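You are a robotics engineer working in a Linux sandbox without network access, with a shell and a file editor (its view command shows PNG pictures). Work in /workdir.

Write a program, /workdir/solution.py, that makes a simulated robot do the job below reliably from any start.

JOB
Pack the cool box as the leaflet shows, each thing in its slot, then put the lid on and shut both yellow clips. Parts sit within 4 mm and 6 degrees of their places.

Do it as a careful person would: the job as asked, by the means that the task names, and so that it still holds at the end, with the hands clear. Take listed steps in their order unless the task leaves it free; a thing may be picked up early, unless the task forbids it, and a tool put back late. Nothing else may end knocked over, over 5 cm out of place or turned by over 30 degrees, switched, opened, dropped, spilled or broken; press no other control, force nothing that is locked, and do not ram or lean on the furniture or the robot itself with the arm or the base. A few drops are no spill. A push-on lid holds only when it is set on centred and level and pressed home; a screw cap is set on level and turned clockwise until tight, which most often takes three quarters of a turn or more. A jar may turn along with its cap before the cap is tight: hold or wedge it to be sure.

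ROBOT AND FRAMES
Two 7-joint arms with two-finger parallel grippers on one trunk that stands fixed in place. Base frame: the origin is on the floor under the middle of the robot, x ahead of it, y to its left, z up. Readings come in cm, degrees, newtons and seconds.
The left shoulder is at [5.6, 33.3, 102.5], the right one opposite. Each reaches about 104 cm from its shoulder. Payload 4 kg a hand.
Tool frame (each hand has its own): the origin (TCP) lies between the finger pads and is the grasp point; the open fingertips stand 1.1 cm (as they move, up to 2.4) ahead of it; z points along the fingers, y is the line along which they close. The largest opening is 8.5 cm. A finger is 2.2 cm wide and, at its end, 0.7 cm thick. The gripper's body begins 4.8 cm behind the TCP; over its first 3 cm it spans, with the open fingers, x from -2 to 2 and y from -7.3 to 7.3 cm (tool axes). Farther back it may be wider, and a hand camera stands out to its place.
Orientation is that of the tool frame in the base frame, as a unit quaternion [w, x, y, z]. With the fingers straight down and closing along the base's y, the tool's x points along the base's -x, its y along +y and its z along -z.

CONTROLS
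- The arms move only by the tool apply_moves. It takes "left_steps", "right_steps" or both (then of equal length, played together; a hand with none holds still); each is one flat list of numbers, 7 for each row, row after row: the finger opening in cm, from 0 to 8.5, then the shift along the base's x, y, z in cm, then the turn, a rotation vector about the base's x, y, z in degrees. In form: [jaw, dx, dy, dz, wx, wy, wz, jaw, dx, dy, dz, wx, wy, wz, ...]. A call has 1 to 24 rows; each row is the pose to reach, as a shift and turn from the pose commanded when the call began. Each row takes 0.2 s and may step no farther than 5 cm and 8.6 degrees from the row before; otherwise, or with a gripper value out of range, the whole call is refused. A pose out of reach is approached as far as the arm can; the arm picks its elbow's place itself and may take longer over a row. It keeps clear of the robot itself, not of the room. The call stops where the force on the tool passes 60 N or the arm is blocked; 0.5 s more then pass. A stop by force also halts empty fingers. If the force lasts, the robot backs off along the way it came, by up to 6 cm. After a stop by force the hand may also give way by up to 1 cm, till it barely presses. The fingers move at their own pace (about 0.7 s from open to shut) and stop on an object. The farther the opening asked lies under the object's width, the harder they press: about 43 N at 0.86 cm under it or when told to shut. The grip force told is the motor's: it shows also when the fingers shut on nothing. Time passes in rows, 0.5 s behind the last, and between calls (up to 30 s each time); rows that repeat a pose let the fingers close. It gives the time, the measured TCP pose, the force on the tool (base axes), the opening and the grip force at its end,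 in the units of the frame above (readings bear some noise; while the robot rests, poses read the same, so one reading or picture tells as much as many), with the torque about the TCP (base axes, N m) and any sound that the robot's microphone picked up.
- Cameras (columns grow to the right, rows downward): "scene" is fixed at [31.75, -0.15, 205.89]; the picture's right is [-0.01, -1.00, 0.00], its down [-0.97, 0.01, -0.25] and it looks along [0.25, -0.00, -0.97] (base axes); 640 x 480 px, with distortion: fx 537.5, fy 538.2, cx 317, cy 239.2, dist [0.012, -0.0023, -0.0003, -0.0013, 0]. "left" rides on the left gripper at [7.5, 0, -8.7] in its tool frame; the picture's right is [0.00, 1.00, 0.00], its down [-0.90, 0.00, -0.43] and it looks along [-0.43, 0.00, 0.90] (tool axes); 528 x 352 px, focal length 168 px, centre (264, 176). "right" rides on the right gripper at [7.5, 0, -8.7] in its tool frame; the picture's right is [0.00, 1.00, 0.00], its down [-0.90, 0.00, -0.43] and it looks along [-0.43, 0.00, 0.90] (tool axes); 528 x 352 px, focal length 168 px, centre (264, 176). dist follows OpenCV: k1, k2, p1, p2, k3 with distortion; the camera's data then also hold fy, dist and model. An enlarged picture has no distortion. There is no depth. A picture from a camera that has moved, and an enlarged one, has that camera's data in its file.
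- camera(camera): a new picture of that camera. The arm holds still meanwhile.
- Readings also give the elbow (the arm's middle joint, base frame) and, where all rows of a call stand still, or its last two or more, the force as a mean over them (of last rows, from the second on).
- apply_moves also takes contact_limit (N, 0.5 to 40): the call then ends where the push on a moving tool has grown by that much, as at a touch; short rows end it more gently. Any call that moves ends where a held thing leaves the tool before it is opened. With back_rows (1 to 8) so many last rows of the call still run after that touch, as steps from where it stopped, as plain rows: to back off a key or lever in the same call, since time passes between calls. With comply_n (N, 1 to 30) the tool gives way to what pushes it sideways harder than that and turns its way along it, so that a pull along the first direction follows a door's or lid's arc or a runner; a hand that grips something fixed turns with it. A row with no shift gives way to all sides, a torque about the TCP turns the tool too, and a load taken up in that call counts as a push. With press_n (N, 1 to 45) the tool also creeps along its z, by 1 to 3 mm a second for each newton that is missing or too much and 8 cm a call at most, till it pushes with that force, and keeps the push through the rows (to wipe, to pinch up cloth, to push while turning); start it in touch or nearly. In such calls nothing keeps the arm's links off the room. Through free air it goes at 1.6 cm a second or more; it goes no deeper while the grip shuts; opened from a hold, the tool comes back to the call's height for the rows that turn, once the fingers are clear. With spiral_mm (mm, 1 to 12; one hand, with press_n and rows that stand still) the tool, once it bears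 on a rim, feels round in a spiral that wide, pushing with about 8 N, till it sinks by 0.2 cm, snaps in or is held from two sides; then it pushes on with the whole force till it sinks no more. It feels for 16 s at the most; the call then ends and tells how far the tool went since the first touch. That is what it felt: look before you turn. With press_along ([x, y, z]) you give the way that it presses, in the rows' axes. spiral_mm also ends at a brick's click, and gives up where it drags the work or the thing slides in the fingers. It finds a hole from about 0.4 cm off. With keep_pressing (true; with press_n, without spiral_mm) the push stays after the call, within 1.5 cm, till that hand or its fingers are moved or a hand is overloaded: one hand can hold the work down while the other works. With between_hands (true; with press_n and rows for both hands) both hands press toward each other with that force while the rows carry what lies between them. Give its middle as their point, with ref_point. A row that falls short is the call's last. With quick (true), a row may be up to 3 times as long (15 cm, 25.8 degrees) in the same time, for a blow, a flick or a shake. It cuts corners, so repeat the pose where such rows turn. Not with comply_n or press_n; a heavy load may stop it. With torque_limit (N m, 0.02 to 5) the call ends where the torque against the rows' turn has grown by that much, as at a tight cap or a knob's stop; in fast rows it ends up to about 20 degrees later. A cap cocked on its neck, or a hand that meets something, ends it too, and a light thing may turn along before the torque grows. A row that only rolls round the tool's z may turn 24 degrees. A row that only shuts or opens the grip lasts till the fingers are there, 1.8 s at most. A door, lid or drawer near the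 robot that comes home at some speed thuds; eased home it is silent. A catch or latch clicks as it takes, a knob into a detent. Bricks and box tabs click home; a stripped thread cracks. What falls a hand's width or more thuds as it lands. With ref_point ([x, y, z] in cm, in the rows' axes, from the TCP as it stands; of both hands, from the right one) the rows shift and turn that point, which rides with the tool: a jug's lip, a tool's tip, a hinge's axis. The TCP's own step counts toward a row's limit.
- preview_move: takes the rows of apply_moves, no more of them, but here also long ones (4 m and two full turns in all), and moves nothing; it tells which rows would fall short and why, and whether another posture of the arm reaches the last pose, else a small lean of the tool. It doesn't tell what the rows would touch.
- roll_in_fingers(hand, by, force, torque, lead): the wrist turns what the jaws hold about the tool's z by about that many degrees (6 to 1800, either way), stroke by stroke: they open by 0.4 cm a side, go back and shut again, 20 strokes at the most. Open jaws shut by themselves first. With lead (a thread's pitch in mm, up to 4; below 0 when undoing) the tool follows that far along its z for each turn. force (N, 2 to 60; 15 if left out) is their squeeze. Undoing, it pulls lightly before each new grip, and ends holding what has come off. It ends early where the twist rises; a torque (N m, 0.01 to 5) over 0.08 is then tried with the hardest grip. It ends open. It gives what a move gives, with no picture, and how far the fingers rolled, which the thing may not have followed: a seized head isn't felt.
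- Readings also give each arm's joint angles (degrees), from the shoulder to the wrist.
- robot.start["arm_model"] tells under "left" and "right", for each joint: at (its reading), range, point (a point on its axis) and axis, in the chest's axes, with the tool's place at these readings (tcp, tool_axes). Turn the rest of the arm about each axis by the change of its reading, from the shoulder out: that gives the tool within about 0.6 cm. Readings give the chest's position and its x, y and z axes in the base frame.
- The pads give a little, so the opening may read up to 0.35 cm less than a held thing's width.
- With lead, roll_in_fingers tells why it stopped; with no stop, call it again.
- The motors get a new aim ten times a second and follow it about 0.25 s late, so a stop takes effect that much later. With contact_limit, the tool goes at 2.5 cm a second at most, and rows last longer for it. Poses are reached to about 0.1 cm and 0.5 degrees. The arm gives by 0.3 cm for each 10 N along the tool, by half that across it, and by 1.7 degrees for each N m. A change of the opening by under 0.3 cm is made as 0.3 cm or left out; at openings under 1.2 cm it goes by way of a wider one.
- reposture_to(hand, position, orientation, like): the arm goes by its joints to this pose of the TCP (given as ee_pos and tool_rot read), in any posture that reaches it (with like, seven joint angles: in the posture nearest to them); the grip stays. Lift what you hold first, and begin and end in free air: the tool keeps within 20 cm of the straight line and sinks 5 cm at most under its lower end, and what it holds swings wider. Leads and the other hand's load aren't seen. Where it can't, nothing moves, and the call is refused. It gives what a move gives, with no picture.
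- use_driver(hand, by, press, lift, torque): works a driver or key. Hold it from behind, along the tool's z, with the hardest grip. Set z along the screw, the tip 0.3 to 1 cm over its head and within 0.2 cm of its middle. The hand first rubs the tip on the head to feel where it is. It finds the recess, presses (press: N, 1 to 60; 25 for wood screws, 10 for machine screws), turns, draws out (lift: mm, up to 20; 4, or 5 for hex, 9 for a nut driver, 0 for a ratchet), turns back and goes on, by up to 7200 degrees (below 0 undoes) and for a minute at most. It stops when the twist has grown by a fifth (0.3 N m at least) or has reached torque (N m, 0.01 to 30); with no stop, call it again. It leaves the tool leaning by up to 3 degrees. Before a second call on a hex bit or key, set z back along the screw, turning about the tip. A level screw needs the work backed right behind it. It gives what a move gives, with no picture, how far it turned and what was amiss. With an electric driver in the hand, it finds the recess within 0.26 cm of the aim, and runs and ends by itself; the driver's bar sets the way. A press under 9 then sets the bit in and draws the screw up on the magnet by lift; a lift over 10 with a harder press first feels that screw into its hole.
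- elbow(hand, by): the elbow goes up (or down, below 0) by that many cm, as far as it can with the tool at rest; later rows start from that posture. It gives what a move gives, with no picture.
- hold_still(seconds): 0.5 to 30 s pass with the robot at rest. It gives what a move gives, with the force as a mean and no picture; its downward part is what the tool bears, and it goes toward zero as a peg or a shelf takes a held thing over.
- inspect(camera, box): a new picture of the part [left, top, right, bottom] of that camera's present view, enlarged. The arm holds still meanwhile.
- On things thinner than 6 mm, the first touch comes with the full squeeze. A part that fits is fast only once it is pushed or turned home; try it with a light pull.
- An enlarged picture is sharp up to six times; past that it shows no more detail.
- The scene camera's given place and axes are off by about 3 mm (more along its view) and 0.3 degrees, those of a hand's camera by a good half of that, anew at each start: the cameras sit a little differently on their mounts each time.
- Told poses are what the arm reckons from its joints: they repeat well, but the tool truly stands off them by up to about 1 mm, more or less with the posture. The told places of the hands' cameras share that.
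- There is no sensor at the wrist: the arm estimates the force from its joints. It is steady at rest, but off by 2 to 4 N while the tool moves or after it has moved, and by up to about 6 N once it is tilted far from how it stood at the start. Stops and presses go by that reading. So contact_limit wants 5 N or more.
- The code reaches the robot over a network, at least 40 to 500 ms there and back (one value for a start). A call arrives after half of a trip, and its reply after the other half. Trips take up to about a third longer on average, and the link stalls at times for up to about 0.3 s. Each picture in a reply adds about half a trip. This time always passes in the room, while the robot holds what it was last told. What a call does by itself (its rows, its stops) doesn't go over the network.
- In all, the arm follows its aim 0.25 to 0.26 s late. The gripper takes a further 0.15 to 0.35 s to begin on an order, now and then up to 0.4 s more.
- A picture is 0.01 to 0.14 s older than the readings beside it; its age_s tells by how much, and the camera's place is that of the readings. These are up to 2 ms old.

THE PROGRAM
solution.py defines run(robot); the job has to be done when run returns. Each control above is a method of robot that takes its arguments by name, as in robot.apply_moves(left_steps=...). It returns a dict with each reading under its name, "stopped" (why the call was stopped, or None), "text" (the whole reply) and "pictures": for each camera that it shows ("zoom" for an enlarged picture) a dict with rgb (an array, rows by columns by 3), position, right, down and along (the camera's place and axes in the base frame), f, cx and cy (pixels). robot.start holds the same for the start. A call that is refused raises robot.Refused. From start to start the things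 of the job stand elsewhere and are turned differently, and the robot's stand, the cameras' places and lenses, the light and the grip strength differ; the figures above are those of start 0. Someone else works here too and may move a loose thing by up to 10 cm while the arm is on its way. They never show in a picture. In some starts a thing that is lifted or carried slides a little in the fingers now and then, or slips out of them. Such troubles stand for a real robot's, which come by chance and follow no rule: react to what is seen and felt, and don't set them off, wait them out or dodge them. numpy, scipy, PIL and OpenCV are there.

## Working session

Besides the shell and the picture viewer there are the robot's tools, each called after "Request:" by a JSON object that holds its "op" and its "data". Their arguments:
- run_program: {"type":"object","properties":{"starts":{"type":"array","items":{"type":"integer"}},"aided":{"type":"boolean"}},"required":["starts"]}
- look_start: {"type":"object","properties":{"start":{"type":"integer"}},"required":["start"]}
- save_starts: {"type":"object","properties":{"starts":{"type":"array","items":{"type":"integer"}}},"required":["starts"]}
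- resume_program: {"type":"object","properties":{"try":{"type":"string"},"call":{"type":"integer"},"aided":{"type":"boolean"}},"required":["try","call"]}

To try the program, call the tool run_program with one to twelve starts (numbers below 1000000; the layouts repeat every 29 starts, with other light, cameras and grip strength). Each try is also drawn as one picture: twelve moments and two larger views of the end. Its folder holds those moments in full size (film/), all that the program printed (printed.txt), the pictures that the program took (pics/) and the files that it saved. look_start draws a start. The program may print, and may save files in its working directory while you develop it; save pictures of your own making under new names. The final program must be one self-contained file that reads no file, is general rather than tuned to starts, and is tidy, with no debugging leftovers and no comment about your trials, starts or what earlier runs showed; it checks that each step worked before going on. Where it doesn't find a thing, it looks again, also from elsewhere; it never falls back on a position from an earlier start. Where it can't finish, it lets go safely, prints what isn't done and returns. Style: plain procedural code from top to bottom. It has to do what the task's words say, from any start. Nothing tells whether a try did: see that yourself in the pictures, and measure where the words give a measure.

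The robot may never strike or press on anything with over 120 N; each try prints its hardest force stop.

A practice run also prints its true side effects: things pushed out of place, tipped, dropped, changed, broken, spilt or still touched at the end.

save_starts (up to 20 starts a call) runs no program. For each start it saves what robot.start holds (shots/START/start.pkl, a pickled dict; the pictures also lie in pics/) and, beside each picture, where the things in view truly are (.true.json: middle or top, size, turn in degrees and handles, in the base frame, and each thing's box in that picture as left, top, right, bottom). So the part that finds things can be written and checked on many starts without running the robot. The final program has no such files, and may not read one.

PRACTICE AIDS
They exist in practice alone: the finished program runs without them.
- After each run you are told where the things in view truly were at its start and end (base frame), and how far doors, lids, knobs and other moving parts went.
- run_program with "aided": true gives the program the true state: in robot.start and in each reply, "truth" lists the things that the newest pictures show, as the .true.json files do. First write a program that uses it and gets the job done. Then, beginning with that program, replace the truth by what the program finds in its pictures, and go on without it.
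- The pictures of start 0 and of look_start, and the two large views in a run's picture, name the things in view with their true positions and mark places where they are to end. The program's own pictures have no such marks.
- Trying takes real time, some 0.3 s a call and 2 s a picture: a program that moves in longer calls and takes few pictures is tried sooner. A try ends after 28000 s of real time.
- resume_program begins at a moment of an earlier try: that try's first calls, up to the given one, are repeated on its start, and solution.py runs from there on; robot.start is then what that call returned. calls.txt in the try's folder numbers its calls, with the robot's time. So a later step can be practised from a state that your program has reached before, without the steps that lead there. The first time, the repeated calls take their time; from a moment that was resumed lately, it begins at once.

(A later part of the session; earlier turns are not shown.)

Request:
{"op": "run_program", "data": {"starts": [145,146,147,148,149,150,151,152,153,154,155,156], "aided": true}}

```text
start 145: the program ran to its end; ended at 578 s after 306 calls; force stops 0; side effects: none; picture: runs/026_start145/film.png
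truly, at the start (base frame, cm): cool box middle [70.1, -5.1, 81.0], turned -100.0 degrees; ice pack middle [83.6, 20.7, 79.5], turned -106.0 degrees; ice pack middle [67.5, 47.8, 79.5], turned -87.0 degrees; ice pack middle [63.7, 29.0, 79.5], turned -5.0 degrees; tortelloni pack middle [75.3, 28.6, 79.5], turned -92.0 degrees; tortelloni pack middle [78.1, 37.2, 79.5], turned -93.0 degrees; basil pesto jar middle [57.1, 19.6, 78.0], turned -84.0 degrees; tomato pesto jar middle [55.5, 29.6, 78.0], turned -109.0 degrees; basil pesto jar middle [54.2, 41.4, 78.0], turned -63.0 degrees; temperature logger middle [60.5, 42.1, 78.4], turned -165.0 degrees; cool box lid middle [70.0, -41.5, 77.2], turned 0.0 degrees; cool box right clip middle [67.0, -23.0, 84.6], turned to 115.0 degrees (shut 0.0, open 115.0)
truly, at the end (base frame, cm): cool box middle [70.2, -5.1, 81.0], turned -100.0 degrees; ice pack middle [83.6, 20.7, 79.5], turned -106.0 degrees; ice pack middle [67.5, 47.9, 79.5], turned -88.0 degrees; ice pack middle [63.1, 22.2, 79.5], turned -90.0 degrees; tortelloni pack middle [75.3, 28.6, 79.5], turned -92.0 degrees; tortelloni pack middle [78.1, 37.2, 79.5], turned -93.0 degrees; basil pesto jar middle [79.5, -1.9, 79.8], turned -84.0 degrees; tomato pesto jar middle [78.3, -8.8, 79.8], turned -109.0 degrees; basil pesto jar middle [77.1, -15.6, 79.8], turned -78.0 degrees; temperature logger middle [80.5, 3.8, 80.2], turned -99.0 degrees; cool box lid middle [70.0, -41.5, 77.2], turned 0.0 degrees; cool box left clip middle [73.3, 12.7, 84.6], turned to 115.0 degrees (shut 0.0, open 115.0); cool box right clip middle [67.0, -23.0, 84.6], turned to 115.0 degrees (shut 0.0, open 115.0)
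truly, parts that move: cool box right clip turns from 0 (shut) to 115 (open) degrees: 115 at the start, 115 to 115 on the way, 115 at the end; cool box left clip turns from 0 (shut) to 115 (open) degrees: 115 at the start, 115 to 115 on the way, 115 at the end
nudges basil 7 1
Trouble: the temperature logger slipped out of the fingers
While setting down: the ice pack slipped out of the fingers

start 146: the program ran to its end; ended at 624 s after 306 calls; force stops 0; side effects: none; picture: runs/026_start146/film.png
truly, at the start (base frame, cm): cool box middle [66.6, -3.9, 81.0], turned -99.0 degrees; ice pack middle [74.5, 20.1, 79.5], turned -98.0 degrees; ice pack middle [77.7, 48.3, 79.5], turned -77.0 degrees; ice pack middle [63.2, 24.9, 79.5], turned -3.0 degrees; tortelloni pack middle [78.1, 28.2, 79.5], turned -84.0 degrees; tortelloni pack middle [75.4, 38.5, 79.5], turned -89.0 degrees; basil pesto jar middle [54.9, 19.3, 78.0], turned -105.0 degrees; tomato pesto jar middle [53.2, 30.3, 78.0], turned -98.0 degrees; basil pesto jar middle [55.2, 40.5, 78.0], turned -100.0 degrees; temperature logger middle [62.4, 45.8, 78.4], turned -179.0 degrees; cool box lid middle [67.5, -40.0, 77.2], turned -5.0 degrees; cool box right clip middle [63.8, -21.8, 84.6], turned to 115.0 degrees (shut 0.0, open 115.0); cool box left clip middle [69.4, 14.0, 84.6], turned to 115.0 degrees (shut 0.0, open 115.0)
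truly, at the end (base frame, cm): cool box middle [66.6, -3.9, 81.0], turned -99.0 degrees; ice pack middle [74.5, 20.1, 79.5], turned -98.0 degrees; ice pack middle [77.7, 48.3, 79.5], turned -77.0 degrees; ice pack middle [63.2, 24.9, 79.5], turned -3.0 degrees; tortelloni pack middle [78.1, 28.2, 79.5], turned -84.0 degrees; tortelloni pack middle [75.4, 38.5, 79.5], turned -89.0 degrees; basil pesto jar middle [75.8, -0.4, 79.8], turned -104.0 degrees; tomato pesto jar middle [74.7, -7.3, 79.8], turned -81.0 degrees; basil pesto jar middle [73.6, -14.2, 79.8], turned -116.0 degrees; temperature logger middle [76.7, 5.2, 80.2], turned 81.0 degrees; cool box lid middle [67.5, -40.0, 77.2], turned -5.0 degrees; cool box left clip middle [69.4, 14.0, 84.6], turned to 115.0 degrees (shut 0.0, open 115.0); cool box right clip middle [63.8, -21.8, 84.6], turned to 115.0 degrees (shut 0.0, open 115.0)
truly, parts that move: cool box right clip turns from 0 (shut) to 115 (open) degrees: 115 at the start, 115 to 115 on the way, 115 at the end; cool box left clip turns from 0 (shut) to 115 (open) degrees: 115 at the start, 115 to 115 on the way, 115 at the end
Trouble: the temperature logger slipped out of the fingers
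Trouble: the temperature logger slipped out of the fingers

start 147: the program ran to its end; ended at 604 s after 297 calls; force stops 0; side effects: none; picture: runs/026_start147/film.png
truly, at the start (base frame, cm): cool box middle [65.0, -1.2, 81.0], turned -86.0 degrees; ice pack middle [80.0, 22.9, 79.5], turned -93.0 degrees; ice pack middle [72.1, 47.7, 79.5], turned -92.0 degrees; ice pack middle [61.9, 29.8, 79.5], turned 0.0 degrees; tortelloni pack middle [81.5, 29.3, 79.5], turned -87.0 degrees; tortelloni pack middle [75.4, 38.0, 79.5], turned -85.0 degrees; basil pesto jar middle [52.8, 21.8, 78.0], turned -92.0 degrees; tomato pesto jar middle [54.4, 29.0, 78.0], turned -82.0 degrees; basil pesto jar middle [54.6, 37.7, 78.0], turned -96.0 degrees; temperature logger middle [60.5, 43.1, 78.4], turned 166.0 degrees; cool box lid middle [67.4, -34.2, 77.2], turned -4.0 degrees; cool box left clip middle [63.9, 16.9, 84.6], turned to 115.0 degrees (shut 0.0, open 115.0); cool box right clip middle [66.2, -19.3, 84.6], turned to 115.0 degrees (shut 0.0, open 115.0)
truly, at the end (base frame, cm): cool box middle [65.0, -1.2, 81.0], turned -86.0 degrees; ice pack middle [80.0, 22.9, 79.5], turned -93.0 degrees; ice pack middle [72.1, 47.7, 79.5], turned -92.0 degrees; ice pack middle [61.9, 29.8, 79.5], turned 0.0 degrees; tortelloni pack middle [81.5, 29.3, 79.5], turned -87.0 degrees; tortelloni pack middle [75.4, 38.0, 79.5], turned -85.0 degrees; basil pesto jar middle [73.3, 4.2, 79.8], turned -68.0 degrees; tomato pesto jar middle [73.9, -2.9, 79.8], turned -38.0 degrees; basil pesto jar middle [74.4, -10.0, 79.8], turned -97.0 degrees; temperature logger middle [73.0, 9.8, 80.2], turned -86.0 degrees; cool box lid middle [67.4,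 -34.2, 77.2], turned -4.0 degrees; cool box left clip middle [63.9, 16.9, 84.6], turned to 115.0 degrees (shut 0.0, open 115.0); cool box right clip middle [66.2, -19.3, 84.6], turned to 115.0 degrees (shut 0.0, open 115.0)
truly, parts that move: cool box left clip turns from 0 (shut) to 115 (open) degrees: 115 at the start, 115 to 115 on the way, 115 at the end; cool box right clip turns from 0 (shut) to 115 (open) degrees: 115 at the start, 115 to 115 on the way, 115 at the end
Trouble: the basil pesto jar slipped out of the fingers
Trouble: the temperature logger slipped out of the fingers
Trouble: the temperature logger slipped out of the fingers

start 148: the program ran to its end; ended at 487 s after 235 calls; force stops 0; side effects: none; picture: runs/026_start148/film.png
truly, at the start (base frame, cm): cool box middle [68.3, -3.2, 81.0], turned -75.0 degrees; ice pack middle [75.4, 21.0, 79.5], turned -90.0 degrees; ice pack middle [76.6, 48.1, 79.5], turned -124.0 degrees; ice pack middle [62.3, 29.4, 79.5], turned 7.0 degrees; tortelloni pack middle [81.8, 27.1, 79.5], turned -89.0 degrees; tortelloni pack middle [75.2, 36.1, 79.5], turned -81.0 degrees; basil pesto jar middle [53.1, 21.2, 78.0], turned -85.0 degrees; tomato pesto jar middle [54.0, 29.6, 78.0], turned -83.0 degrees; basil pesto jar middle [57.2, 42.2, 78.0], turned -94.0 degrees; temperature logger middle [63.4, 41.7, 78.4], turned 177.0 degrees; cool box lid middle [68.4, -41.4, 77.2], turned 13.0 degrees; cool box left clip middle [63.4, 14.2, 84.6], turned to 115.0 degrees (shut 0.0, open 115.0); cool box right clip middle [73.1, -20.7, 84.6], turned to 115.0 degrees (shut 0.0, open 115.0)
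truly, at the end (base frame, cm): cool box middle [68.3, -3.2, 81.0], turned -75.0 degrees; ice pack middle [75.4, 21.0, 79.5], turned -90.0 degrees; ice pack middle [76.6, 48.1, 79.5], turned -124.0 degrees; ice pack middle [62.3, 29.4, 79.5], turned 7.0 degrees; tortelloni pack middle [81.8, 27.1, 79.5], turned -89.0 degrees; tortelloni pack middle [75.2, 36.1, 79.5], turned -81.0 degrees; basil pesto jar middle [75.3, 3.7, 79.8], turned -45.0 degrees; tomato pesto jar middle [77.3, -3.1, 79.8], turned -42.0 degrees; basil pesto jar middle [79.1, -9.8, 79.8], turned -84.0 degrees; temperature logger middle [73.7, 9.3, 80.2], turned -75.0 degrees; cool box lid middle [68.4, -41.4, 77.2], turned 13.0 degrees; cool box left clip middle [63.4, 14.2, 84.6], turned to 115.0 degrees (shut 0.0, open 115.0); cool box right clip middle [73.1, -20.7, 84.6], turned to 115.0 degrees (shut 0.0, open 115.0)
truly, parts that move: cool box left clip turns from 0 (shut) to 115 (open) degrees: 115 at the start, 115 to 115 on the way, 115 at the end; cool box right clip turns from 0 (shut) to 115 (open) degrees: 115 at the start, 115 to 115 on the way, 115 at the end
Trouble: the temperature logger slipped out of the fingers

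start 149: the program ran to its end; ended at 487 s after 242 calls; force stops 0; side effects: none; picture: runs/026_start149/film.png
truly, at the start (base frame, cm): cool box middle [67.7, -4.8, 81.0], turned -90.0 degrees; ice pack middle [78.7, 20.1, 79.5], turned -85.0 degrees; ice pack middle [77.3, 46.9, 79.5], turned -106.0 degrees; ice pack middle [63.2, 26.4, 79.5], turned 7.0 degrees; tortelloni pack middle [76.9, 29.6, 79.5], turned -92.0 degrees; tortelloni pack middle [76.1, 38.2, 79.5], turned -87.0 degrees; basil pesto jar middle [56.3, 16.4, 78.0], turned -101.0 degrees; tomato pesto jar middle [53.0, 25.1, 78.0], turned -85.0 degrees; basil pesto jar middle [55.1, 39.8, 78.0], turned -90.0 degrees; temperature logger middle [60.4, 41.7, 78.4], turned 173.0 degrees; cool box lid middle [68.1, -38.4, 77.2], turned 9.0 degrees; cool box right clip middle [67.6, -22.9, 84.6], turned to 115.0 degrees (shut 0.0, open 115.0); cool box left clip middle [67.9, 13.4, 84.6], turned to 115.0 degrees (shut 0.0, open 115.0)
truly, at the end (base frame, cm): cool box middle [67.7, -4.8, 81.0], turned -90.0 degrees; ice pack middle [78.7, 20.1, 79.5], turned -85.0 degrees; ice pack middle [77.3, 46.9, 79.5], turned -106.0 degrees; ice pack middle [63.2, 26.4, 79.5], turned 7.0 degrees; tortelloni pack middle [76.9, 29.6, 79.5], turned -92.0 degrees; tortelloni pack middle [76.1, 38.2, 79.5], turned -87.0 degrees; basil pesto jar middle [76.5, 0.0, 79.8], turned -92.0 degrees; tomato pesto jar middle [76.3, -7.1, 79.8], turned -61.0 degrees; basil pesto jar middle [76.4, -14.0, 79.8], turned -96.0 degrees; temperature logger middle [76.4, 5.7, 80.2], turned 89.0 degrees; cool box lid middle [68.1, -38.4, 77.2], turned 9.0 degrees; cool box left clip middle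 [67.9, 13.4, 84.6], turned to 115.0 degrees (shut 0.0, open 115.0); cool box right clip middle [67.6, -22.9, 84.6], turned to 115.0 degrees (shut 0.0, open 115.0)
truly, parts that move: cool box right clip turns from 0 (shut) to 115 (open) degrees: 115 at the start, 115 to 115 on the way, 115 at the end; cool box left clip turns from 0 (shut) to 115 (open) degrees: 115 at the start, 115 to 115 on the way, 115 at the end
Trouble: the temperature logger slipped out of the fingers

start 150: the program ran to its end; ended at 683 s after 353 calls; force stops 0; side effects: none; picture: runs/026_start150/film.png
truly, at the start (base frame, cm): cool box middle [70.1, -3.5, 81.0], turned -93.0 degrees; ice pack middle [84.4, 22.8, 79.5], turned -94.0 degrees; ice pack middle [66.1, 48.1, 79.5], turned -89.0 degrees; ice pack middle [63.4, 29.4, 79.5], turned 1.0 degrees; tortelloni pack middle [75.2, 29.6, 79.5], turned -91.0 degrees; tortelloni pack middle [81.0, 37.4, 79.5], turned -90.0 degrees; basil pesto jar middle [53.4, 19.8, 78.0], turned -102.0 degrees; tomato pesto jar middle [55.3, 28.7, 78.0], turned -94.0 degrees; basil pesto jar middle [56.3, 36.4, 78.0], turned -94.0 degrees; temperature logger middle [69.3, 37.9, 78.4], turned 179.0 degrees; cool box lid middle [70.3, -41.3, 77.2], turned -9.0 degrees; cool box left clip middle [71.1, 14.6, 84.6], turned to 115.0 degrees (shut 0.0, open 115.0); cool box right clip middle [69.1, -21.6, 84.6], turned to 115.0 degrees (shut 0.0, open 115.0)
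truly, at the end (base frame, cm): cool box middle [70.1, -3.5, 81.0], turned -93.0 degrees; ice pack middle [84.4, 22.8, 79.5], turned -94.0 degrees; ice pack middle [54.8, 41.7, 79.5], turned 180.0 degrees; ice pack middle [63.2, 22.0, 79.5], turned 90.0 degrees; tortelloni pack middle [85.2, 47.7, 79.5], turned -90.0 degrees; tortelloni pack middle [81.0, 37.4, 79.5], turned -146.0 degrees; basil pesto jar middle [79.0, 0.9, 79.8], turned -80.0 degrees; tomato pesto jar middle [78.6, -6.1, 79.8], turned -87.0 degrees; basil pesto jar middle [78.1, -13.1, 79.8], turned -87.0 degrees; temperature logger middle [79.3, 6.5, 80.2], turned -94.0 degrees; cool box lid middle [70.3, -41.3, 77.2], turned -9.0 degrees; cool box left clip middle [71.1, 14.6, 84.6], turned to 115.0 degrees (shut 0.0, open 115.0); cool box right clip middle [69.1, -21.6, 84.6], turned to 115.0 degrees (shut 0.0, open 115.0)
truly, parts that move: cool box left clip turns from 0 (shut) to 115 (open) degrees: 115 at the start, 115 to 115 on the way, 115 at the end; cool box right clip turns from 0 (shut) to 115 (open) degrees: 115 at the start, 115 to 115 on the way, 115 at the end
Trouble: the temperature logger slipped out of the fingers
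While setting down: the fallen logger slipped out of the fingers

start 151: the program ran to its end; ended at 441 s after 212 calls; force stops 0; side effects: none; picture: runs/026_start151/film.png
truly, at the start (base frame, cm): cool box middle [68.8, -3.0, 81.0], turned -72.0 degrees; ice pack middle [74.6, 20.9, 79.5], turned -95.0 degrees; ice pack middle [79.9, 45.2, 79.5], turned -88.0 degrees; ice pack middle [62.2, 28.3, 79.5], turned 5.0 degrees; tortelloni pack middle [74.3, 28.7, 79.5], turned -93.0 degrees; tortelloni pack middle [76.4, 37.6, 79.5], turned -83.0 degrees; basil pesto jar middle [53.3, 21.6, 78.0], turned -92.0 degrees; tomato pesto jar middle [54.8, 30.4, 78.0], turned -94.0 degrees; basil pesto jar middle [55.1, 41.8, 78.0], turned -73.0 degrees; temperature logger middle [64.7, 45.2, 78.4], turned -160.0 degrees; cool box lid middle [72.1, -43.5, 77.2], turned -10.0 degrees; cool box right clip middle [74.5, -20.3, 84.6], turned to 115.0 degrees (shut 0.0, open 115.0); cool box left clip middle [63.2, 14.2, 84.6], turned to 115.0 degrees (shut 0.0, open 115.0)
truly, at the end (base frame, cm): cool box middle [68.8, -3.0, 81.0], turned -72.0 degrees; ice pack middle [74.6, 20.9, 79.5], turned -95.0 degrees; ice pack middle [79.9, 45.2, 79.5], turned -88.0 degrees; ice pack middle [62.2, 28.3, 79.5], turned 5.0 degrees; tortelloni pack middle [74.3, 28.7, 79.5], turned -93.0 degrees; tortelloni pack middle [76.4, 37.6, 79.5], turned -83.0 degrees; basil pesto jar middle [75.5, 4.3, 79.8], turned -50.0 degrees; tomato pesto jar middle [77.6, -2.4, 79.8], turned -66.0 degrees; basil pesto jar middle [80.0, -9.0, 79.8], turned -61.0 degrees; temperature logger middle [73.8, 9.6, 80.2], turned -72.0 degrees; cool box lid middle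 [72.1, -43.5, 77.2], turned -10.0 degrees; cool box left clip middle [63.2, 14.2, 84.6], turned to 115.0 degrees (shut 0.0, open 115.0); cool box right clip middle [74.5, -20.3, 84.6], turned to 115.0 degrees (shut 0.0, open 115.0)
truly, parts that move: cool box right clip turns from 0 (shut) to 115 (open) degrees: 115 at the start, 115 to 115 on the way, 115 at the end; cool box left clip turns from 0 (shut) to 115 (open) degrees: 115 at the start, 115 to 115 on the way, 115 at the end
Trouble: the temperature logger slipped out of the fingers

start 152: the program ran to its end; ended at 464 s after 256 calls; force stops 0; side effects: none; picture: runs/026_start152/film.png
truly, at the start (base frame, cm): cool box middle [67.0, -3.6, 81.0], turned -102.0 degrees; ice pack middle [81.1, 19.2, 79.5], turned -85.0 degrees; ice pack middle [77.6, 44.6, 79.5], turned -84.0 degrees; ice pack middle [63.1, 27.4, 79.5], turned -1.0 degrees; tortelloni pack middle [78.9, 28.6, 79.5], turned -81.0 degrees; tortelloni pack middle [75.9, 38.1, 79.5], turned -88.0 degrees; basil pesto jar middle [56.4, 20.3, 78.0], turned -80.0 degrees; tomato pesto jar middle [53.7, 30.2, 78.0], turned -83.0 degrees; basil pesto jar middle [54.8, 41.1, 78.0], turned -76.0 degrees; temperature logger middle [61.5, 39.3, 78.4], turned 179.0 degrees; cool box lid middle [68.3, -40.5, 77.2], turned 12.0 degrees; cool box right clip middle [63.1, -21.3, 84.6], turned to 115.0 degrees (shut 0.0, open 115.0); cool box left clip middle [70.9, 14.1, 84.6], turned to 115.0 degrees (shut 0.0, open 115.0)
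truly, at the end (base frame, cm): cool box middle [67.0, -3.6, 81.0], turned -102.0 degrees; ice pack middle [81.1, 19.2, 79.5], turned -85.0 degrees; ice pack middle [77.6, 44.6, 79.5], turned -84.0 degrees; ice pack middle [63.1, 27.4, 79.5], turned -1.0 degrees; tortelloni pack middle [78.9, 28.6, 79.5], turned -81.0 degrees; tortelloni pack middle [75.9, 38.1, 79.5], turned -88.0 degrees; basil pesto jar middle [76.5, -0.8, 79.8], turned -82.0 degrees; tomato pesto jar middle [75.0, -7.8, 79.8], turned -66.0 degrees; basil pesto jar middle [73.6, -14.6, 79.8], turned -94.0 degrees; temperature logger middle [77.6, 4.7, 80.2], turned 77.0 degrees; cool box lid middle [68.3, -40.5, 77.2], turned 12.0 degrees; cool box left clip middle [70.9, 14.1, 84.6], turned to 115.0 degrees (shut 0.0, open 115.0); cool box right clip middle [63.1, -21.3, 84.6], turned to 115.0 degrees (shut 0.0, open 115.0)
truly, parts that move: cool box right clip turns from 0 (shut) to 115 (open) degrees: 115 at the start, 115 to 115 on the way, 115 at the end; cool box left clip turns from 0 (shut) to 115 (open) degrees: 115 at the start, 115 to 115 on the way, 115 at the end
nudges basil 7 1
Trouble: the temperature logger slipped out of the fingers

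start 153: the program ran to its end; ended at 496 s after 270 calls; force stops 0; side effects: none; picture: runs/026_start153/film.png
truly, at the start (base frame, cm): cool box middle [67.0, -4.7, 81.0], turned -101.0 degrees; ice pack middle [75.2, 20.6, 79.5], turned -105.0 degrees; ice pack middle [77.1, 48.8, 79.5], turned -122.0 degrees; ice pack middle [63.1, 25.1, 79.5], turned -2.0 degrees; tortelloni pack middle [74.5, 28.6, 79.5], turned -92.0 degrees; tortelloni pack middle [86.7, 37.2, 79.5], turned -80.0 degrees; basil pesto jar middle [54.5, 21.3, 78.0], turned -92.0 degrees; tomato pesto jar middle [56.9, 29.5, 78.0], turned -106.0 degrees; basil pesto jar middle [57.4, 41.7, 78.0], turned -92.0 degrees; temperature logger middle [75.3, 38.3, 78.4], turned -158.0 degrees; cool box lid middle [69.5, -39.3, 77.2], turned 3.0 degrees; cool box right clip middle [63.5, -22.5, 84.6], turned to 115.0 degrees (shut 0.0, open 115.0); cool box left clip middle [70.4, 13.1, 84.6], turned to 115.0 degrees (shut 0.0, open 115.0)
truly, at the end (base frame, cm): cool box middle [67.0, -4.7, 81.0], turned -101.0 degrees; ice pack middle [75.2, 20.6, 79.5], turned -105.0 degrees; ice pack middle [77.1, 48.8, 79.5], turned -122.0 degrees; ice pack middle [63.1, 25.1, 79.5], turned -2.0 degrees; tortelloni pack middle [89.1, 26.1, 79.5], turned -90.0 degrees; tortelloni pack middle [57.0, 37.7, 79.5], turned 0.0 degrees; basil pesto jar middle [76.4, -1.6, 79.8], turned -79.0 degrees; tomato pesto jar middle [75.0, -8.4, 79.8], turned -106.0 degrees; basil pesto jar middle [73.7, -15.4, 79.8], turned -108.0 degrees; temperature logger middle [77.2, 36.0, 76.0], turned -161.0 degrees; cool box lid middle [69.5, -39.3, 77.2], turned 3.0 degrees; cool box right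 clip middle [63.5, -22.5, 84.6], turned to 115.0 degrees (shut 0.0, open 115.0)
truly, parts that move: cool box right clip turns from 0 (shut) to 115 (open) degrees: 115 at the start, 115 to 115 on the way, 115 at the end; cool box left clip turns from 0 (shut) to 115 (open) degrees: 115 at the start, 115 to 115 on the way, 115 at the end
Trouble: the temperature logger slipped out of the fingers
Trouble: the hand cannot get at the temperature logger
Trouble: the hand cannot get at the temperature logger
Trouble: the hand cannot get at the temperature logger
Trouble: the hand cannot get at the temperature logger
Not done: pack slot 4 (temperature logger), pack slot 5 (ice pack), pack slot 6 (ice pack), pack slot 7 (ice pack), pack slot 8 (tortelloni pack), pack slot 9 (tortelloni pack), measure the cool box with the right camera, put the lid on, shut the right clip, shut the left clip

start 154: the program ran to its end; ended at 658 s after 330 calls; force stops 0; side effects: none; picture: runs/026_start154/film.png
truly, at the start (base frame, cm): cool box middle [65.5, -4.1, 81.0], turned -85.0 degrees; ice pack middle [78.4, 21.0, 79.5], turned -98.0 degrees; ice pack middle [73.9, 45.8, 79.5], turned -101.0 degrees; ice pack middle [64.8, 26.5, 79.5], turned 8.0 degrees; tortelloni pack middle [76.6, 28.6, 79.5], turned -89.0 degrees; tortelloni pack middle [77.8, 37.7, 79.5], turned -89.0 degrees; basil pesto jar middle [57.7, 20.1, 78.0], turned -78.0 degrees; tomato pesto jar middle [52.9, 29.8, 78.0], turned -89.0 degrees; basil pesto jar middle [54.1, 41.4, 78.0], turned -113.0 degrees; temperature logger middle [60.2, 44.0, 78.4], turned -180.0 degrees; cool box lid middle [70.9, -42.4, 77.2], turned 16.0 degrees; cool box right clip middle [67.1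, -22.2, 84.6], turned to 115.0 degrees (shut 0.0, open 115.0); cool box left clip middle [63.9, 13.9, 84.6], turned to 115.0 degrees (shut 0.0, open 115.0)
truly, at the end (base frame, cm): cool box middle [65.5, -4.1, 81.0], turned -85.0 degrees; ice pack middle [78.4, 21.0, 79.5], turned -98.0 degrees; ice pack middle [74.1, 45.7, 79.5], turned -100.0 degrees; ice pack middle [64.8, 26.5, 79.5], turned 8.0 degrees; tortelloni pack middle [76.6, 28.6, 79.5], turned -89.0 degrees; tortelloni pack middle [77.8, 37.7, 79.5], turned -89.0 degrees; basil pesto jar middle [73.7, 1.5, 79.8], turned -64.0 degrees; tomato pesto jar middle [74.4, -5.4, 79.8], turned -58.0 degrees; basil pesto jar middle [74.9, -12.6, 79.8], turned -113.0 degrees; temperature logger middle [73.2, 7.1, 80.2], turned 95.0 degrees; cool box lid middle [70.9, -42.4, 77.2], turned 16.0 degrees; cool box left clip middle [63.9, 13.9, 84.6], turned to 115.0 degrees (shut 0.0, open 115.0); cool box right clip middle [67.1, -22.2, 84.6], turned to 115.0 degrees (shut 0.0, open 115.0)
truly, parts that move: cool box right clip turns from 0 (shut) to 115 (open) degrees: 115 at the start, 115 to 115 on the way, 115 at the end; cool box left clip turns from 0 (shut) to 115 (open) degrees: 115 at the start, 115 to 115 on the way, 115 at the end
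Trouble: the temperature logger slipped out of the fingers
While setting down: the fallen logger slipped out of the fingers
While setting down: the held thing could not be carried across
While setting down: the fallen logger slipped out of the fingers

start 155: the program ran to its end; ended at 596 s after 320 calls; force stops 0; side effects: none; picture: runs/026_start155/film.png
truly, at the start (base frame, cm): cool box middle [71.0, -4.1, 81.0], turned -102.0 degrees; ice pack middle [83.0, 19.5, 79.5], turned -97.0 degrees; ice pack middle [67.2, 48.7, 79.5], turned -92.0 degrees; ice pack middle [62.0, 27.6, 79.5], turned 1.0 degrees; tortelloni pack middle [74.3, 28.9, 79.5], turned -84.0 degrees; tortelloni pack middle [76.1, 37.3, 79.5], turned -87.0 degrees; basil pesto jar middle [55.2, 20.3, 78.0], turned -86.0 degrees; tomato pesto jar middle [55.7, 30.1, 78.0], turned -93.0 degrees; basil pesto jar middle [57.2, 41.6, 78.0], turned -99.0 degrees; temperature logger middle [63.7, 42.6, 78.4], turned -176.0 degrees; cool box lid middle [67.5, -43.3, 77.2], turned 3.0 degrees; cool box right clip middle [67.1, -21.8, 84.6], turned to 115.0 degrees (shut 0.0, open 115.0); cool box left clip middle [74.9, 13.6, 84.6], turned to 115.0 degrees (shut 0.0, open 115.0)
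truly, at the end (base frame, cm): cool box middle [71.0, -4.1, 81.0], turned -102.0 degrees; ice pack middle [83.0, 19.5, 79.5], turned -97.0 degrees; ice pack middle [81.1, 50.0, 79.5], turned -90.0 degrees; ice pack middle [62.0, 27.6, 79.5], turned 1.0 degrees; tortelloni pack middle [74.3, 28.9, 79.5], turned -84.0 degrees; tortelloni pack middle [76.1, 37.3, 79.5], turned -87.0 degrees; basil pesto jar middle [80.4, -1.3, 79.8], turned -88.0 degrees; tomato pesto jar middle [79.0, -8.1, 79.8], turned -94.0 degrees; basil pesto jar middle [77.4, -15.0, 79.8], turned -117.0 degrees; temperature logger middle [81.7, 4.3, 80.2], turned -102.0 degrees; cool box lid middle [67.5, -43.3, 77.2], turned 3.0 degrees; cool box left clip middle [74.9, 13.6, 84.6], turned to 115.0 degrees (shut 0.0, open 115.0); cool box right clip middle [67.1, -21.8, 84.6], turned to 115.0 degrees (shut 0.0, open 115.0); leaflet middle [102.6, -25.8, 87.3], turned -88.0 degrees
truly, parts that move: cool box right clip turns from 0 (shut) to 115 (open) degrees: 115 at the start, 115 to 115 on the way, 115 at the end; cool box left clip turns from 0 (shut) to 115 (open) degrees: 115 at the start, 115 to 115 on the way, 115 at the end
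Trouble: the tomato pesto jar is not where it was seen
Trouble: the temperature logger slipped out of the fingers

start 156: the program ran to its end; ended at 670 s after 364 calls; force stops 0; side effects: none; picture: runs/026_start156/film.png
truly, at the start (base frame, cm): cool box middle [65.6, -4.1, 81.0], turned -97.0 degrees; ice pack middle [80.1, 17.8, 79.5], turned -99.0 degrees; ice pack middle [75.0, 48.3, 79.5], turned -111.0 degrees; ice pack middle [64.7, 26.0, 79.5], turned -10.0 degrees; tortelloni pack middle [78.7, 28.9, 79.5], turned -96.0 degrees; tortelloni pack middle [79.8, 37.3, 79.5], turned -87.0 degrees; basil pesto jar middle [56.5, 19.8, 78.0], turned -57.0 degrees; tomato pesto jar middle [54.6, 30.0, 78.0], turned -85.0 degrees; basil pesto jar middle [55.6, 37.9, 78.0], turned -102.0 degrees; temperature logger middle [64.1, 38.0, 78.4], turned -179.0 degrees; cool box lid middle [66.5, -38.6, 77.2], turned 2.0 degrees; cool box right clip middle [63.5, -22.1, 84.6], turned to 115.0 degrees (shut 0.0, open 115.0); cool box left clip middle [67.7, 13.9, 84.6], turned to 115.0 degrees (shut 0.0, open 115.0)
truly, at the end (base frame, cm): cool box middle [65.6, -4.1, 81.0], turned -97.0 degrees; ice pack middle [80.1, 17.8, 79.5], turned -99.0 degrees; ice pack middle [85.1, 50.1, 79.5], turned -90.0 degrees; ice pack middle [64.7, 26.0, 79.5], turned -10.0 degrees; tortelloni pack middle [78.7, 28.9, 79.5], turned -96.0 degrees; tortelloni pack middle [79.8, 37.3, 79.5], turned -149.0 degrees; basil pesto jar middle [74.8, -0.4, 79.8], turned -54.0 degrees; tomato pesto jar middle [73.9, -7.2, 79.8], turned -75.0 degrees; basil pesto jar middle [73.2, -14.4, 79.8], turned -114.0 degrees; temperature logger middle [75.4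, 5.3, 80.2], turned -97.0 degrees; cool box lid middle [66.5, -38.6, 77.2], turned 2.0 degrees; cool box left clip middle [67.7, 13.9, 84.6], turned to 115.0 degrees (shut 0.0, open 115.0); cool box right clip middle [63.5, -22.1, 84.6], turned to 115.0 degrees (shut 0.0, open 115.0)
truly, parts that move: cool box right clip turns from 0 (shut) to 115 (open) degrees: 115 at the start, 115 to 115 on the way, 115 at the end; cool box left clip turns from 0 (shut) to 115 (open) degrees: 115 at the start, 115 to 115 on the way, 115 at the end
Trouble: the tomato pesto jar is not where it was seen
Trouble: the temperature logger slipped out of the fingers
While setting down: the held thing could not be carried across
```

```bash
cd /workdir; ls dev; wc -l dev/f*.py; cat dev/build.sh; cat dev/f1_move.py
```

```text
aided1.py
aided2.py
base.py
build.sh
bundle.pkl
bundle.py
data.py
exp.py
f1_move.py
f2_see.py
f2_see_024.py
f3_task.py
f3_task_020.py
f3_task_024.py
geo.py
grip.py
head.py
inner.py
kin.py
kin_core.py
lib.py
log.py
m1.png
m2.png
mont.py
s1.py
show.py
sol_024.py
t1.py
t2.py
t_box.py
t_box2.py
t_cal.py
t_fall.py
t_items.py
t_jam.py
t_jam2.py
t_lid.py
t_lid2.py
t_lidon.py
t_ls.py
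t_model.py
t_pa.py
t_pa2.py
t_plan.py
t_plan2.py
t_reach.py
t_reach2.py
t_rec.py
t_search.py
t_seat.py
t_sl.py
t_sl2.py
t_sl3.py
t_tune.py
tab.py
tab2.py
x_fall.py
x_slip.py
   240 dev/f1_move.py
   252 dev/f2_see.py
   248 dev/f2_see_024.py
   563 dev/f3_task.py
   441 dev/f3_task_020.py
   489 dev/f3_task_024.py
  2233 total
#!/bin/bash
cd /workdir/dev; cat f1_move.py f2_see.py f3_task.py log.py > ../solution.py; python -m pyflakes ../solution.py 2>/dev/null; python -c "import ast;ast.parse(open('../solution.py').read())"
"""Pack the cool box as its leaflet shows, put the lid on and shut both clips.

Lengths are in cm, angles in degrees, poses are 4 x 4 matrices in the base frame.
A thing's own x runs along its length, its y across it and its z up. The box's own x points
to its row of jars and its origin lies on the floor of the room, under its middle.
"""
import cv2
import numpy as np
from scipy.ndimage import map_coordinates
from scipy.optimize import least_squares
from scipy.spatial.transform import Rotation

TABLE, FLOOR, RIM = 74.0, 75.8, 88.0    # heights of the table, the box's floor and its rim
HIGH = 100.0                            # from this height up a hand can swing over everything
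EASY_POSTURE = np.array([0, 45, 0, 70, 0, 50, 0.0])
SIDE = {"left": 1, "right": -1}
OTHER = {"left": "right", "right": "left"}
PARKED = {"left": (38, 52, 112), "right": (40, -45, 112)}

now = {}    # the robot, its last readings, the openings asked for and the cameras' corrections


class Trouble(Exception):
    """A step did not work."""


def need(condition, complaint):
    if not condition:
        raise Trouble(complaint)


# ---------------------------------------------------------------- poses

def frame(place=(0, 0, 0), turn=(0, 0, 0)):
    pose = np.eye(4)
    pose[:3, :3] = Rotation.from_rotvec(turn, degrees=True).as_matrix()
    pose[:3, 3] = place
    return pose


def upright(x, y, z, heading=0.0):
    return frame((x, y, z), (0, 0, heading))


def tool(place, heading, pitch):
    """A tool pose: fingers down, leaning by pitch toward heading, the camera on that side."""
    return upright(*place, heading) @ frame(turn=(0, -pitch, 0)) @ np.diag([1.0, -1, -1, 1])


def at_height(pose, z):
    return frame((0, 0, z - pose[2, 3])) @ pose


def carry(pose, points):
    return np.asarray(points, float) @ pose[:3, :3].T + pose[:3, 3]


def inverse(pose):
    return np.linalg.inv(pose)


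def turn_of(pose):
    return Rotation.from_matrix(pose[:3, :3]).as_rotvec(degrees=True)


def heading_of(pose):
    return np.degrees(np.arctan2(pose[1, 0], pose[0, 0]))


def tilt_of(pose):
    return np.degrees(np.arccos(np.clip(pose[2, 2], -1, 1)))


def apart(a, b):
    return np.linalg.norm(a[:3, 3] - b[:3, 3])


def unit(vectors):
    return vectors / np.maximum(np.linalg.norm(vectors, axis=-1, keepdims=True), 1e-9)


# ---------------------------------------------------------------- the arms

def reading(hand, name):
    return now["readings"][hand + "_" + name]


def tool_pose(hand):
    w, x, y, z = reading(hand, "tool_rot")
    return frame(reading(hand, "ee_pos"), Rotation.from_quat([x, y, z, w]).as_rotvec(degrees=True))


def arm_at(hand, angles):
    """The tool's pose, and a point and the direction of each joint's axis, at these angles."""
    model = now["robot"].start["arm_model"][hand]
    axes, points = unit(np.array(model["axis"])), np.array(model["point"])
    turns = Rotation.from_rotvec(axes * (angles - model["at"])[:, None], degrees=True).as_matrix()
    link = np.eye(4)
    link[:3, :3] = np.transpose(now["robot"].start["chest axes"])
    link[:3, 3] = now["robot"].start["chest position"]
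    for i, turn in enumerate(turns):
        step = np.eye(4)
        step[:3, :3], step[:3, 3] = turn, points[i] - turn @ points[i]
        points[i], axes[i] = carry(link, points[i]), link[:3, :3] @ axes[i]
        link = link @ step
    end = np.eye(4)
    end[:3, :3], end[:3, 3] = np.transpose(model["tool_axes"]), model["tcp"]
    return link @ end, points, axes


def posture_for(hand, goal):
    """Joint angles near the easy posture that reach this pose, or None."""
    low, high = np.transpose(now["robot"].start["arm_model"][hand]["range"])
    angles = EASY_POSTURE
    for step in range(60):
        pose, points, axes = arm_at(hand, angles)
        miss = np.r_[goal[:3, 3] - pose[:3, 3], 30 * np.radians(turn_of(goal @ inverse(pose)))]
        slope = np.vstack([np.cross(axes, pose[:3, 3] - points).T, 30 * axes.T])
        change = np.degrees(slope.T @ np.linalg.solve(slope @ slope.T + 4 * np.eye(6), miss))
        if step < 40:
            change += 0.2 * (np.eye(7) - np.linalg.pinv(slope) @ slope) @ (EASY_POSTURE - angles)
        angles = np.clip(angles + change * 15 / max(15, np.abs(change).max()), low + 2, high - 2)
    return angles if np.linalg.norm(miss) < 0.3 else None


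def from_shoulder(hand, pose):
    """From the shoulder to the wrist, with the tool at this pose."""
    return carry(pose, (0, 0, -31)) - (6, 33 * SIDE[hand], 102.5)


def drawn_back(hand, pose, way):
    """The pose, that much nearer to the shoulder."""
    return frame(-way * unit(from_shoulder(hand, pose) * (1, 1, 0))) @ pose


def in_reach(hand, pose):
    """Whether the arm reaches this pose, and the one above it from which it is approached."""
    return all(28 < np.linalg.norm(from_shoulder(hand, at_height(pose, z))) < 72.3
               for z in (pose[2, 3], max(pose[2, 3], HIGH)))


def tip(opening):
    """How far the fingertips stand ahead of the TCP."""
    return np.sqrt(5.75 ** 2 - (opening / 2 - 0.57) ** 2) - 3.3


def hand_parts(opening):
    """The corners of the hand's convex parts in the tool frame: fingers, links, palm and body."""
    def part(*levels):
        return np.array([(x, y, z) for xs, ys, z in levels for x in xs for y in ys], float)

    pad, end, narrow, wide = opening / 2, tip(opening), (-1.1, 1.1), (-2, 2)
    finger = [part((narrow, (pad, pad + 0.7), end), (narrow, (pad, pad + 0.7), end - 0.6)),
              part((narrow, (pad, pad + 1.3), end - 0.6), (narrow, (pad, pad + 1.3), end - 3.8)),
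              part((narrow, (pad, pad + 1.3), end - 3.8), ((-1.4, 1.4), (pad, pad + 3.1), end - 5.1)),
              part(((-1.4, 1.4), (pad + 1, pad + 3.1), end - 5.1), ((-1.4, 1.4), (4, 6.8), -7.2)),
              part((wide, (pad, pad + 1.3), end - 3.9), (wide, (0.6, 2), -6.3))]
    body = [part((wide, (-3.2, 3.2), -4.8), ((-3.2, 3.2), (-4.2, 4.2), -7.2)),
            part(((-1.4, 1.4), (-6.8, 6.8), -7.2), ((-1.4, 1.4), (-6.8, 6.8), -8.8)),
            part(((-3.5, 3.5), (-4.2, 4.2), -7.2), ((-4.6, 4.6), (-4.6, 4.6), -22)),
            part(((-6, -3.5), (-2.2, 2.2), -8.2), ((-6, -3.5), (-2.2, 2.2), -12)),
            part(((6.5, 9.5), (-1.5, 1.5), -8.3), ((6.5, 9.5), (-1.5, 1.5), -11.3)),
            part(((3, 7.5), (-4.8, 4.8), -14), ((3, 7.5), (-4.8, 4.8), -16))]
    return finger + [corners * (1, -1, 1) for corners in finger] + body


def rows_to(hand, goal, step):
    """Rows that go straight to goal, gently at both ends, by at most step cm a row."""
    start = tool_pose(hand)
    whole = np.r_[goal[:3, 3] - start[:3, 3], turn_of(goal @ inverse(start))]
    count = int(1.5 * max(np.linalg.norm(whole[:3]) / step, np.linalg.norm(whole[3:]) / 8)) + 1
    part = np.arange(1, count + 1) / count
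    return np.outer(part * part * (3 - 2 * part), whole)


def play(hand, rows, **limits):
    steps = np.column_stack([np.full(len(rows), now["opening"][hand]), rows])
    now["readings"] = now["robot"].apply_moves(**{hand + "_steps": steps.ravel().tolist()}, **limits)
    trace(hand, rows, limits)  # DEV
    if "click" in now["readings"]["text"]:
        now["clicked"] = True
    return not now["readings"]["stopped"]


def move(hand, goal, step=4.0, **limits):
    """Go straight to goal. False if the move was stopped or fell short."""
    rows = rows_to(hand, goal, step)
    while len(rows) > 24:
        if not play(hand, rows[:24], **limits):
            return False
        rows = rows[24:] - rows[23]
    return play(hand, rows, **limits) and apart(tool_pose(hand), goal) < 1


def move_exactly(hand, goal, step=4.0, **limits):
    if not move(hand, goal, step, **limits):
        return False
    for _ in range(2):
        if apart(tool_pose(hand), goal) > 0.04 and not move(hand, goal):
            return False
    return True


def set_opening(hand, opening):
    now["opening"][hand] = float(np.clip(opening, 0, 8.5))
    return play(hand, np.zeros((5, 6)))


def swing(hand, goal):
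    """Go to goal by the joints, high over the table, and end in an easy posture."""
    angles = posture_for(hand, goal)
    if angles is None:
        return move(hand, goal)
    x, y, z, w = Rotation.from_matrix(goal[:3, :3]).as_quat().tolist()
    try:
        now["readings"] = now["robot"].reposture_to(
            hand=hand, position=goal[:3, 3].tolist(), orientation=[w, x, y, z], like=angles.tolist())
    except now["robot"].Refused:
        return move(hand, goal)
    return not now["readings"]["stopped"]


def rise(hand, height=HIGH):
    pose = tool_pose(hand)
    if pose[2, 3] < height - 1:
        move(hand, at_height(pose, height), 2.0)


def travel(hand, goal):
    """Go up, across and down to goal."""
    rise(hand)
    need(swing(hand, at_height(goal, max(goal[2, 3], HIGH))) and (goal[2, 3] >= HIGH or move(hand, goal)),
         f"the {hand} hand did not get to {goal[:3, 3].round()}")


def park(hand):
    goal = tool(PARKED[hand], 0, 20)
    if apart(tool_pose(hand), goal) > 2:
        travel(hand, goal)
```

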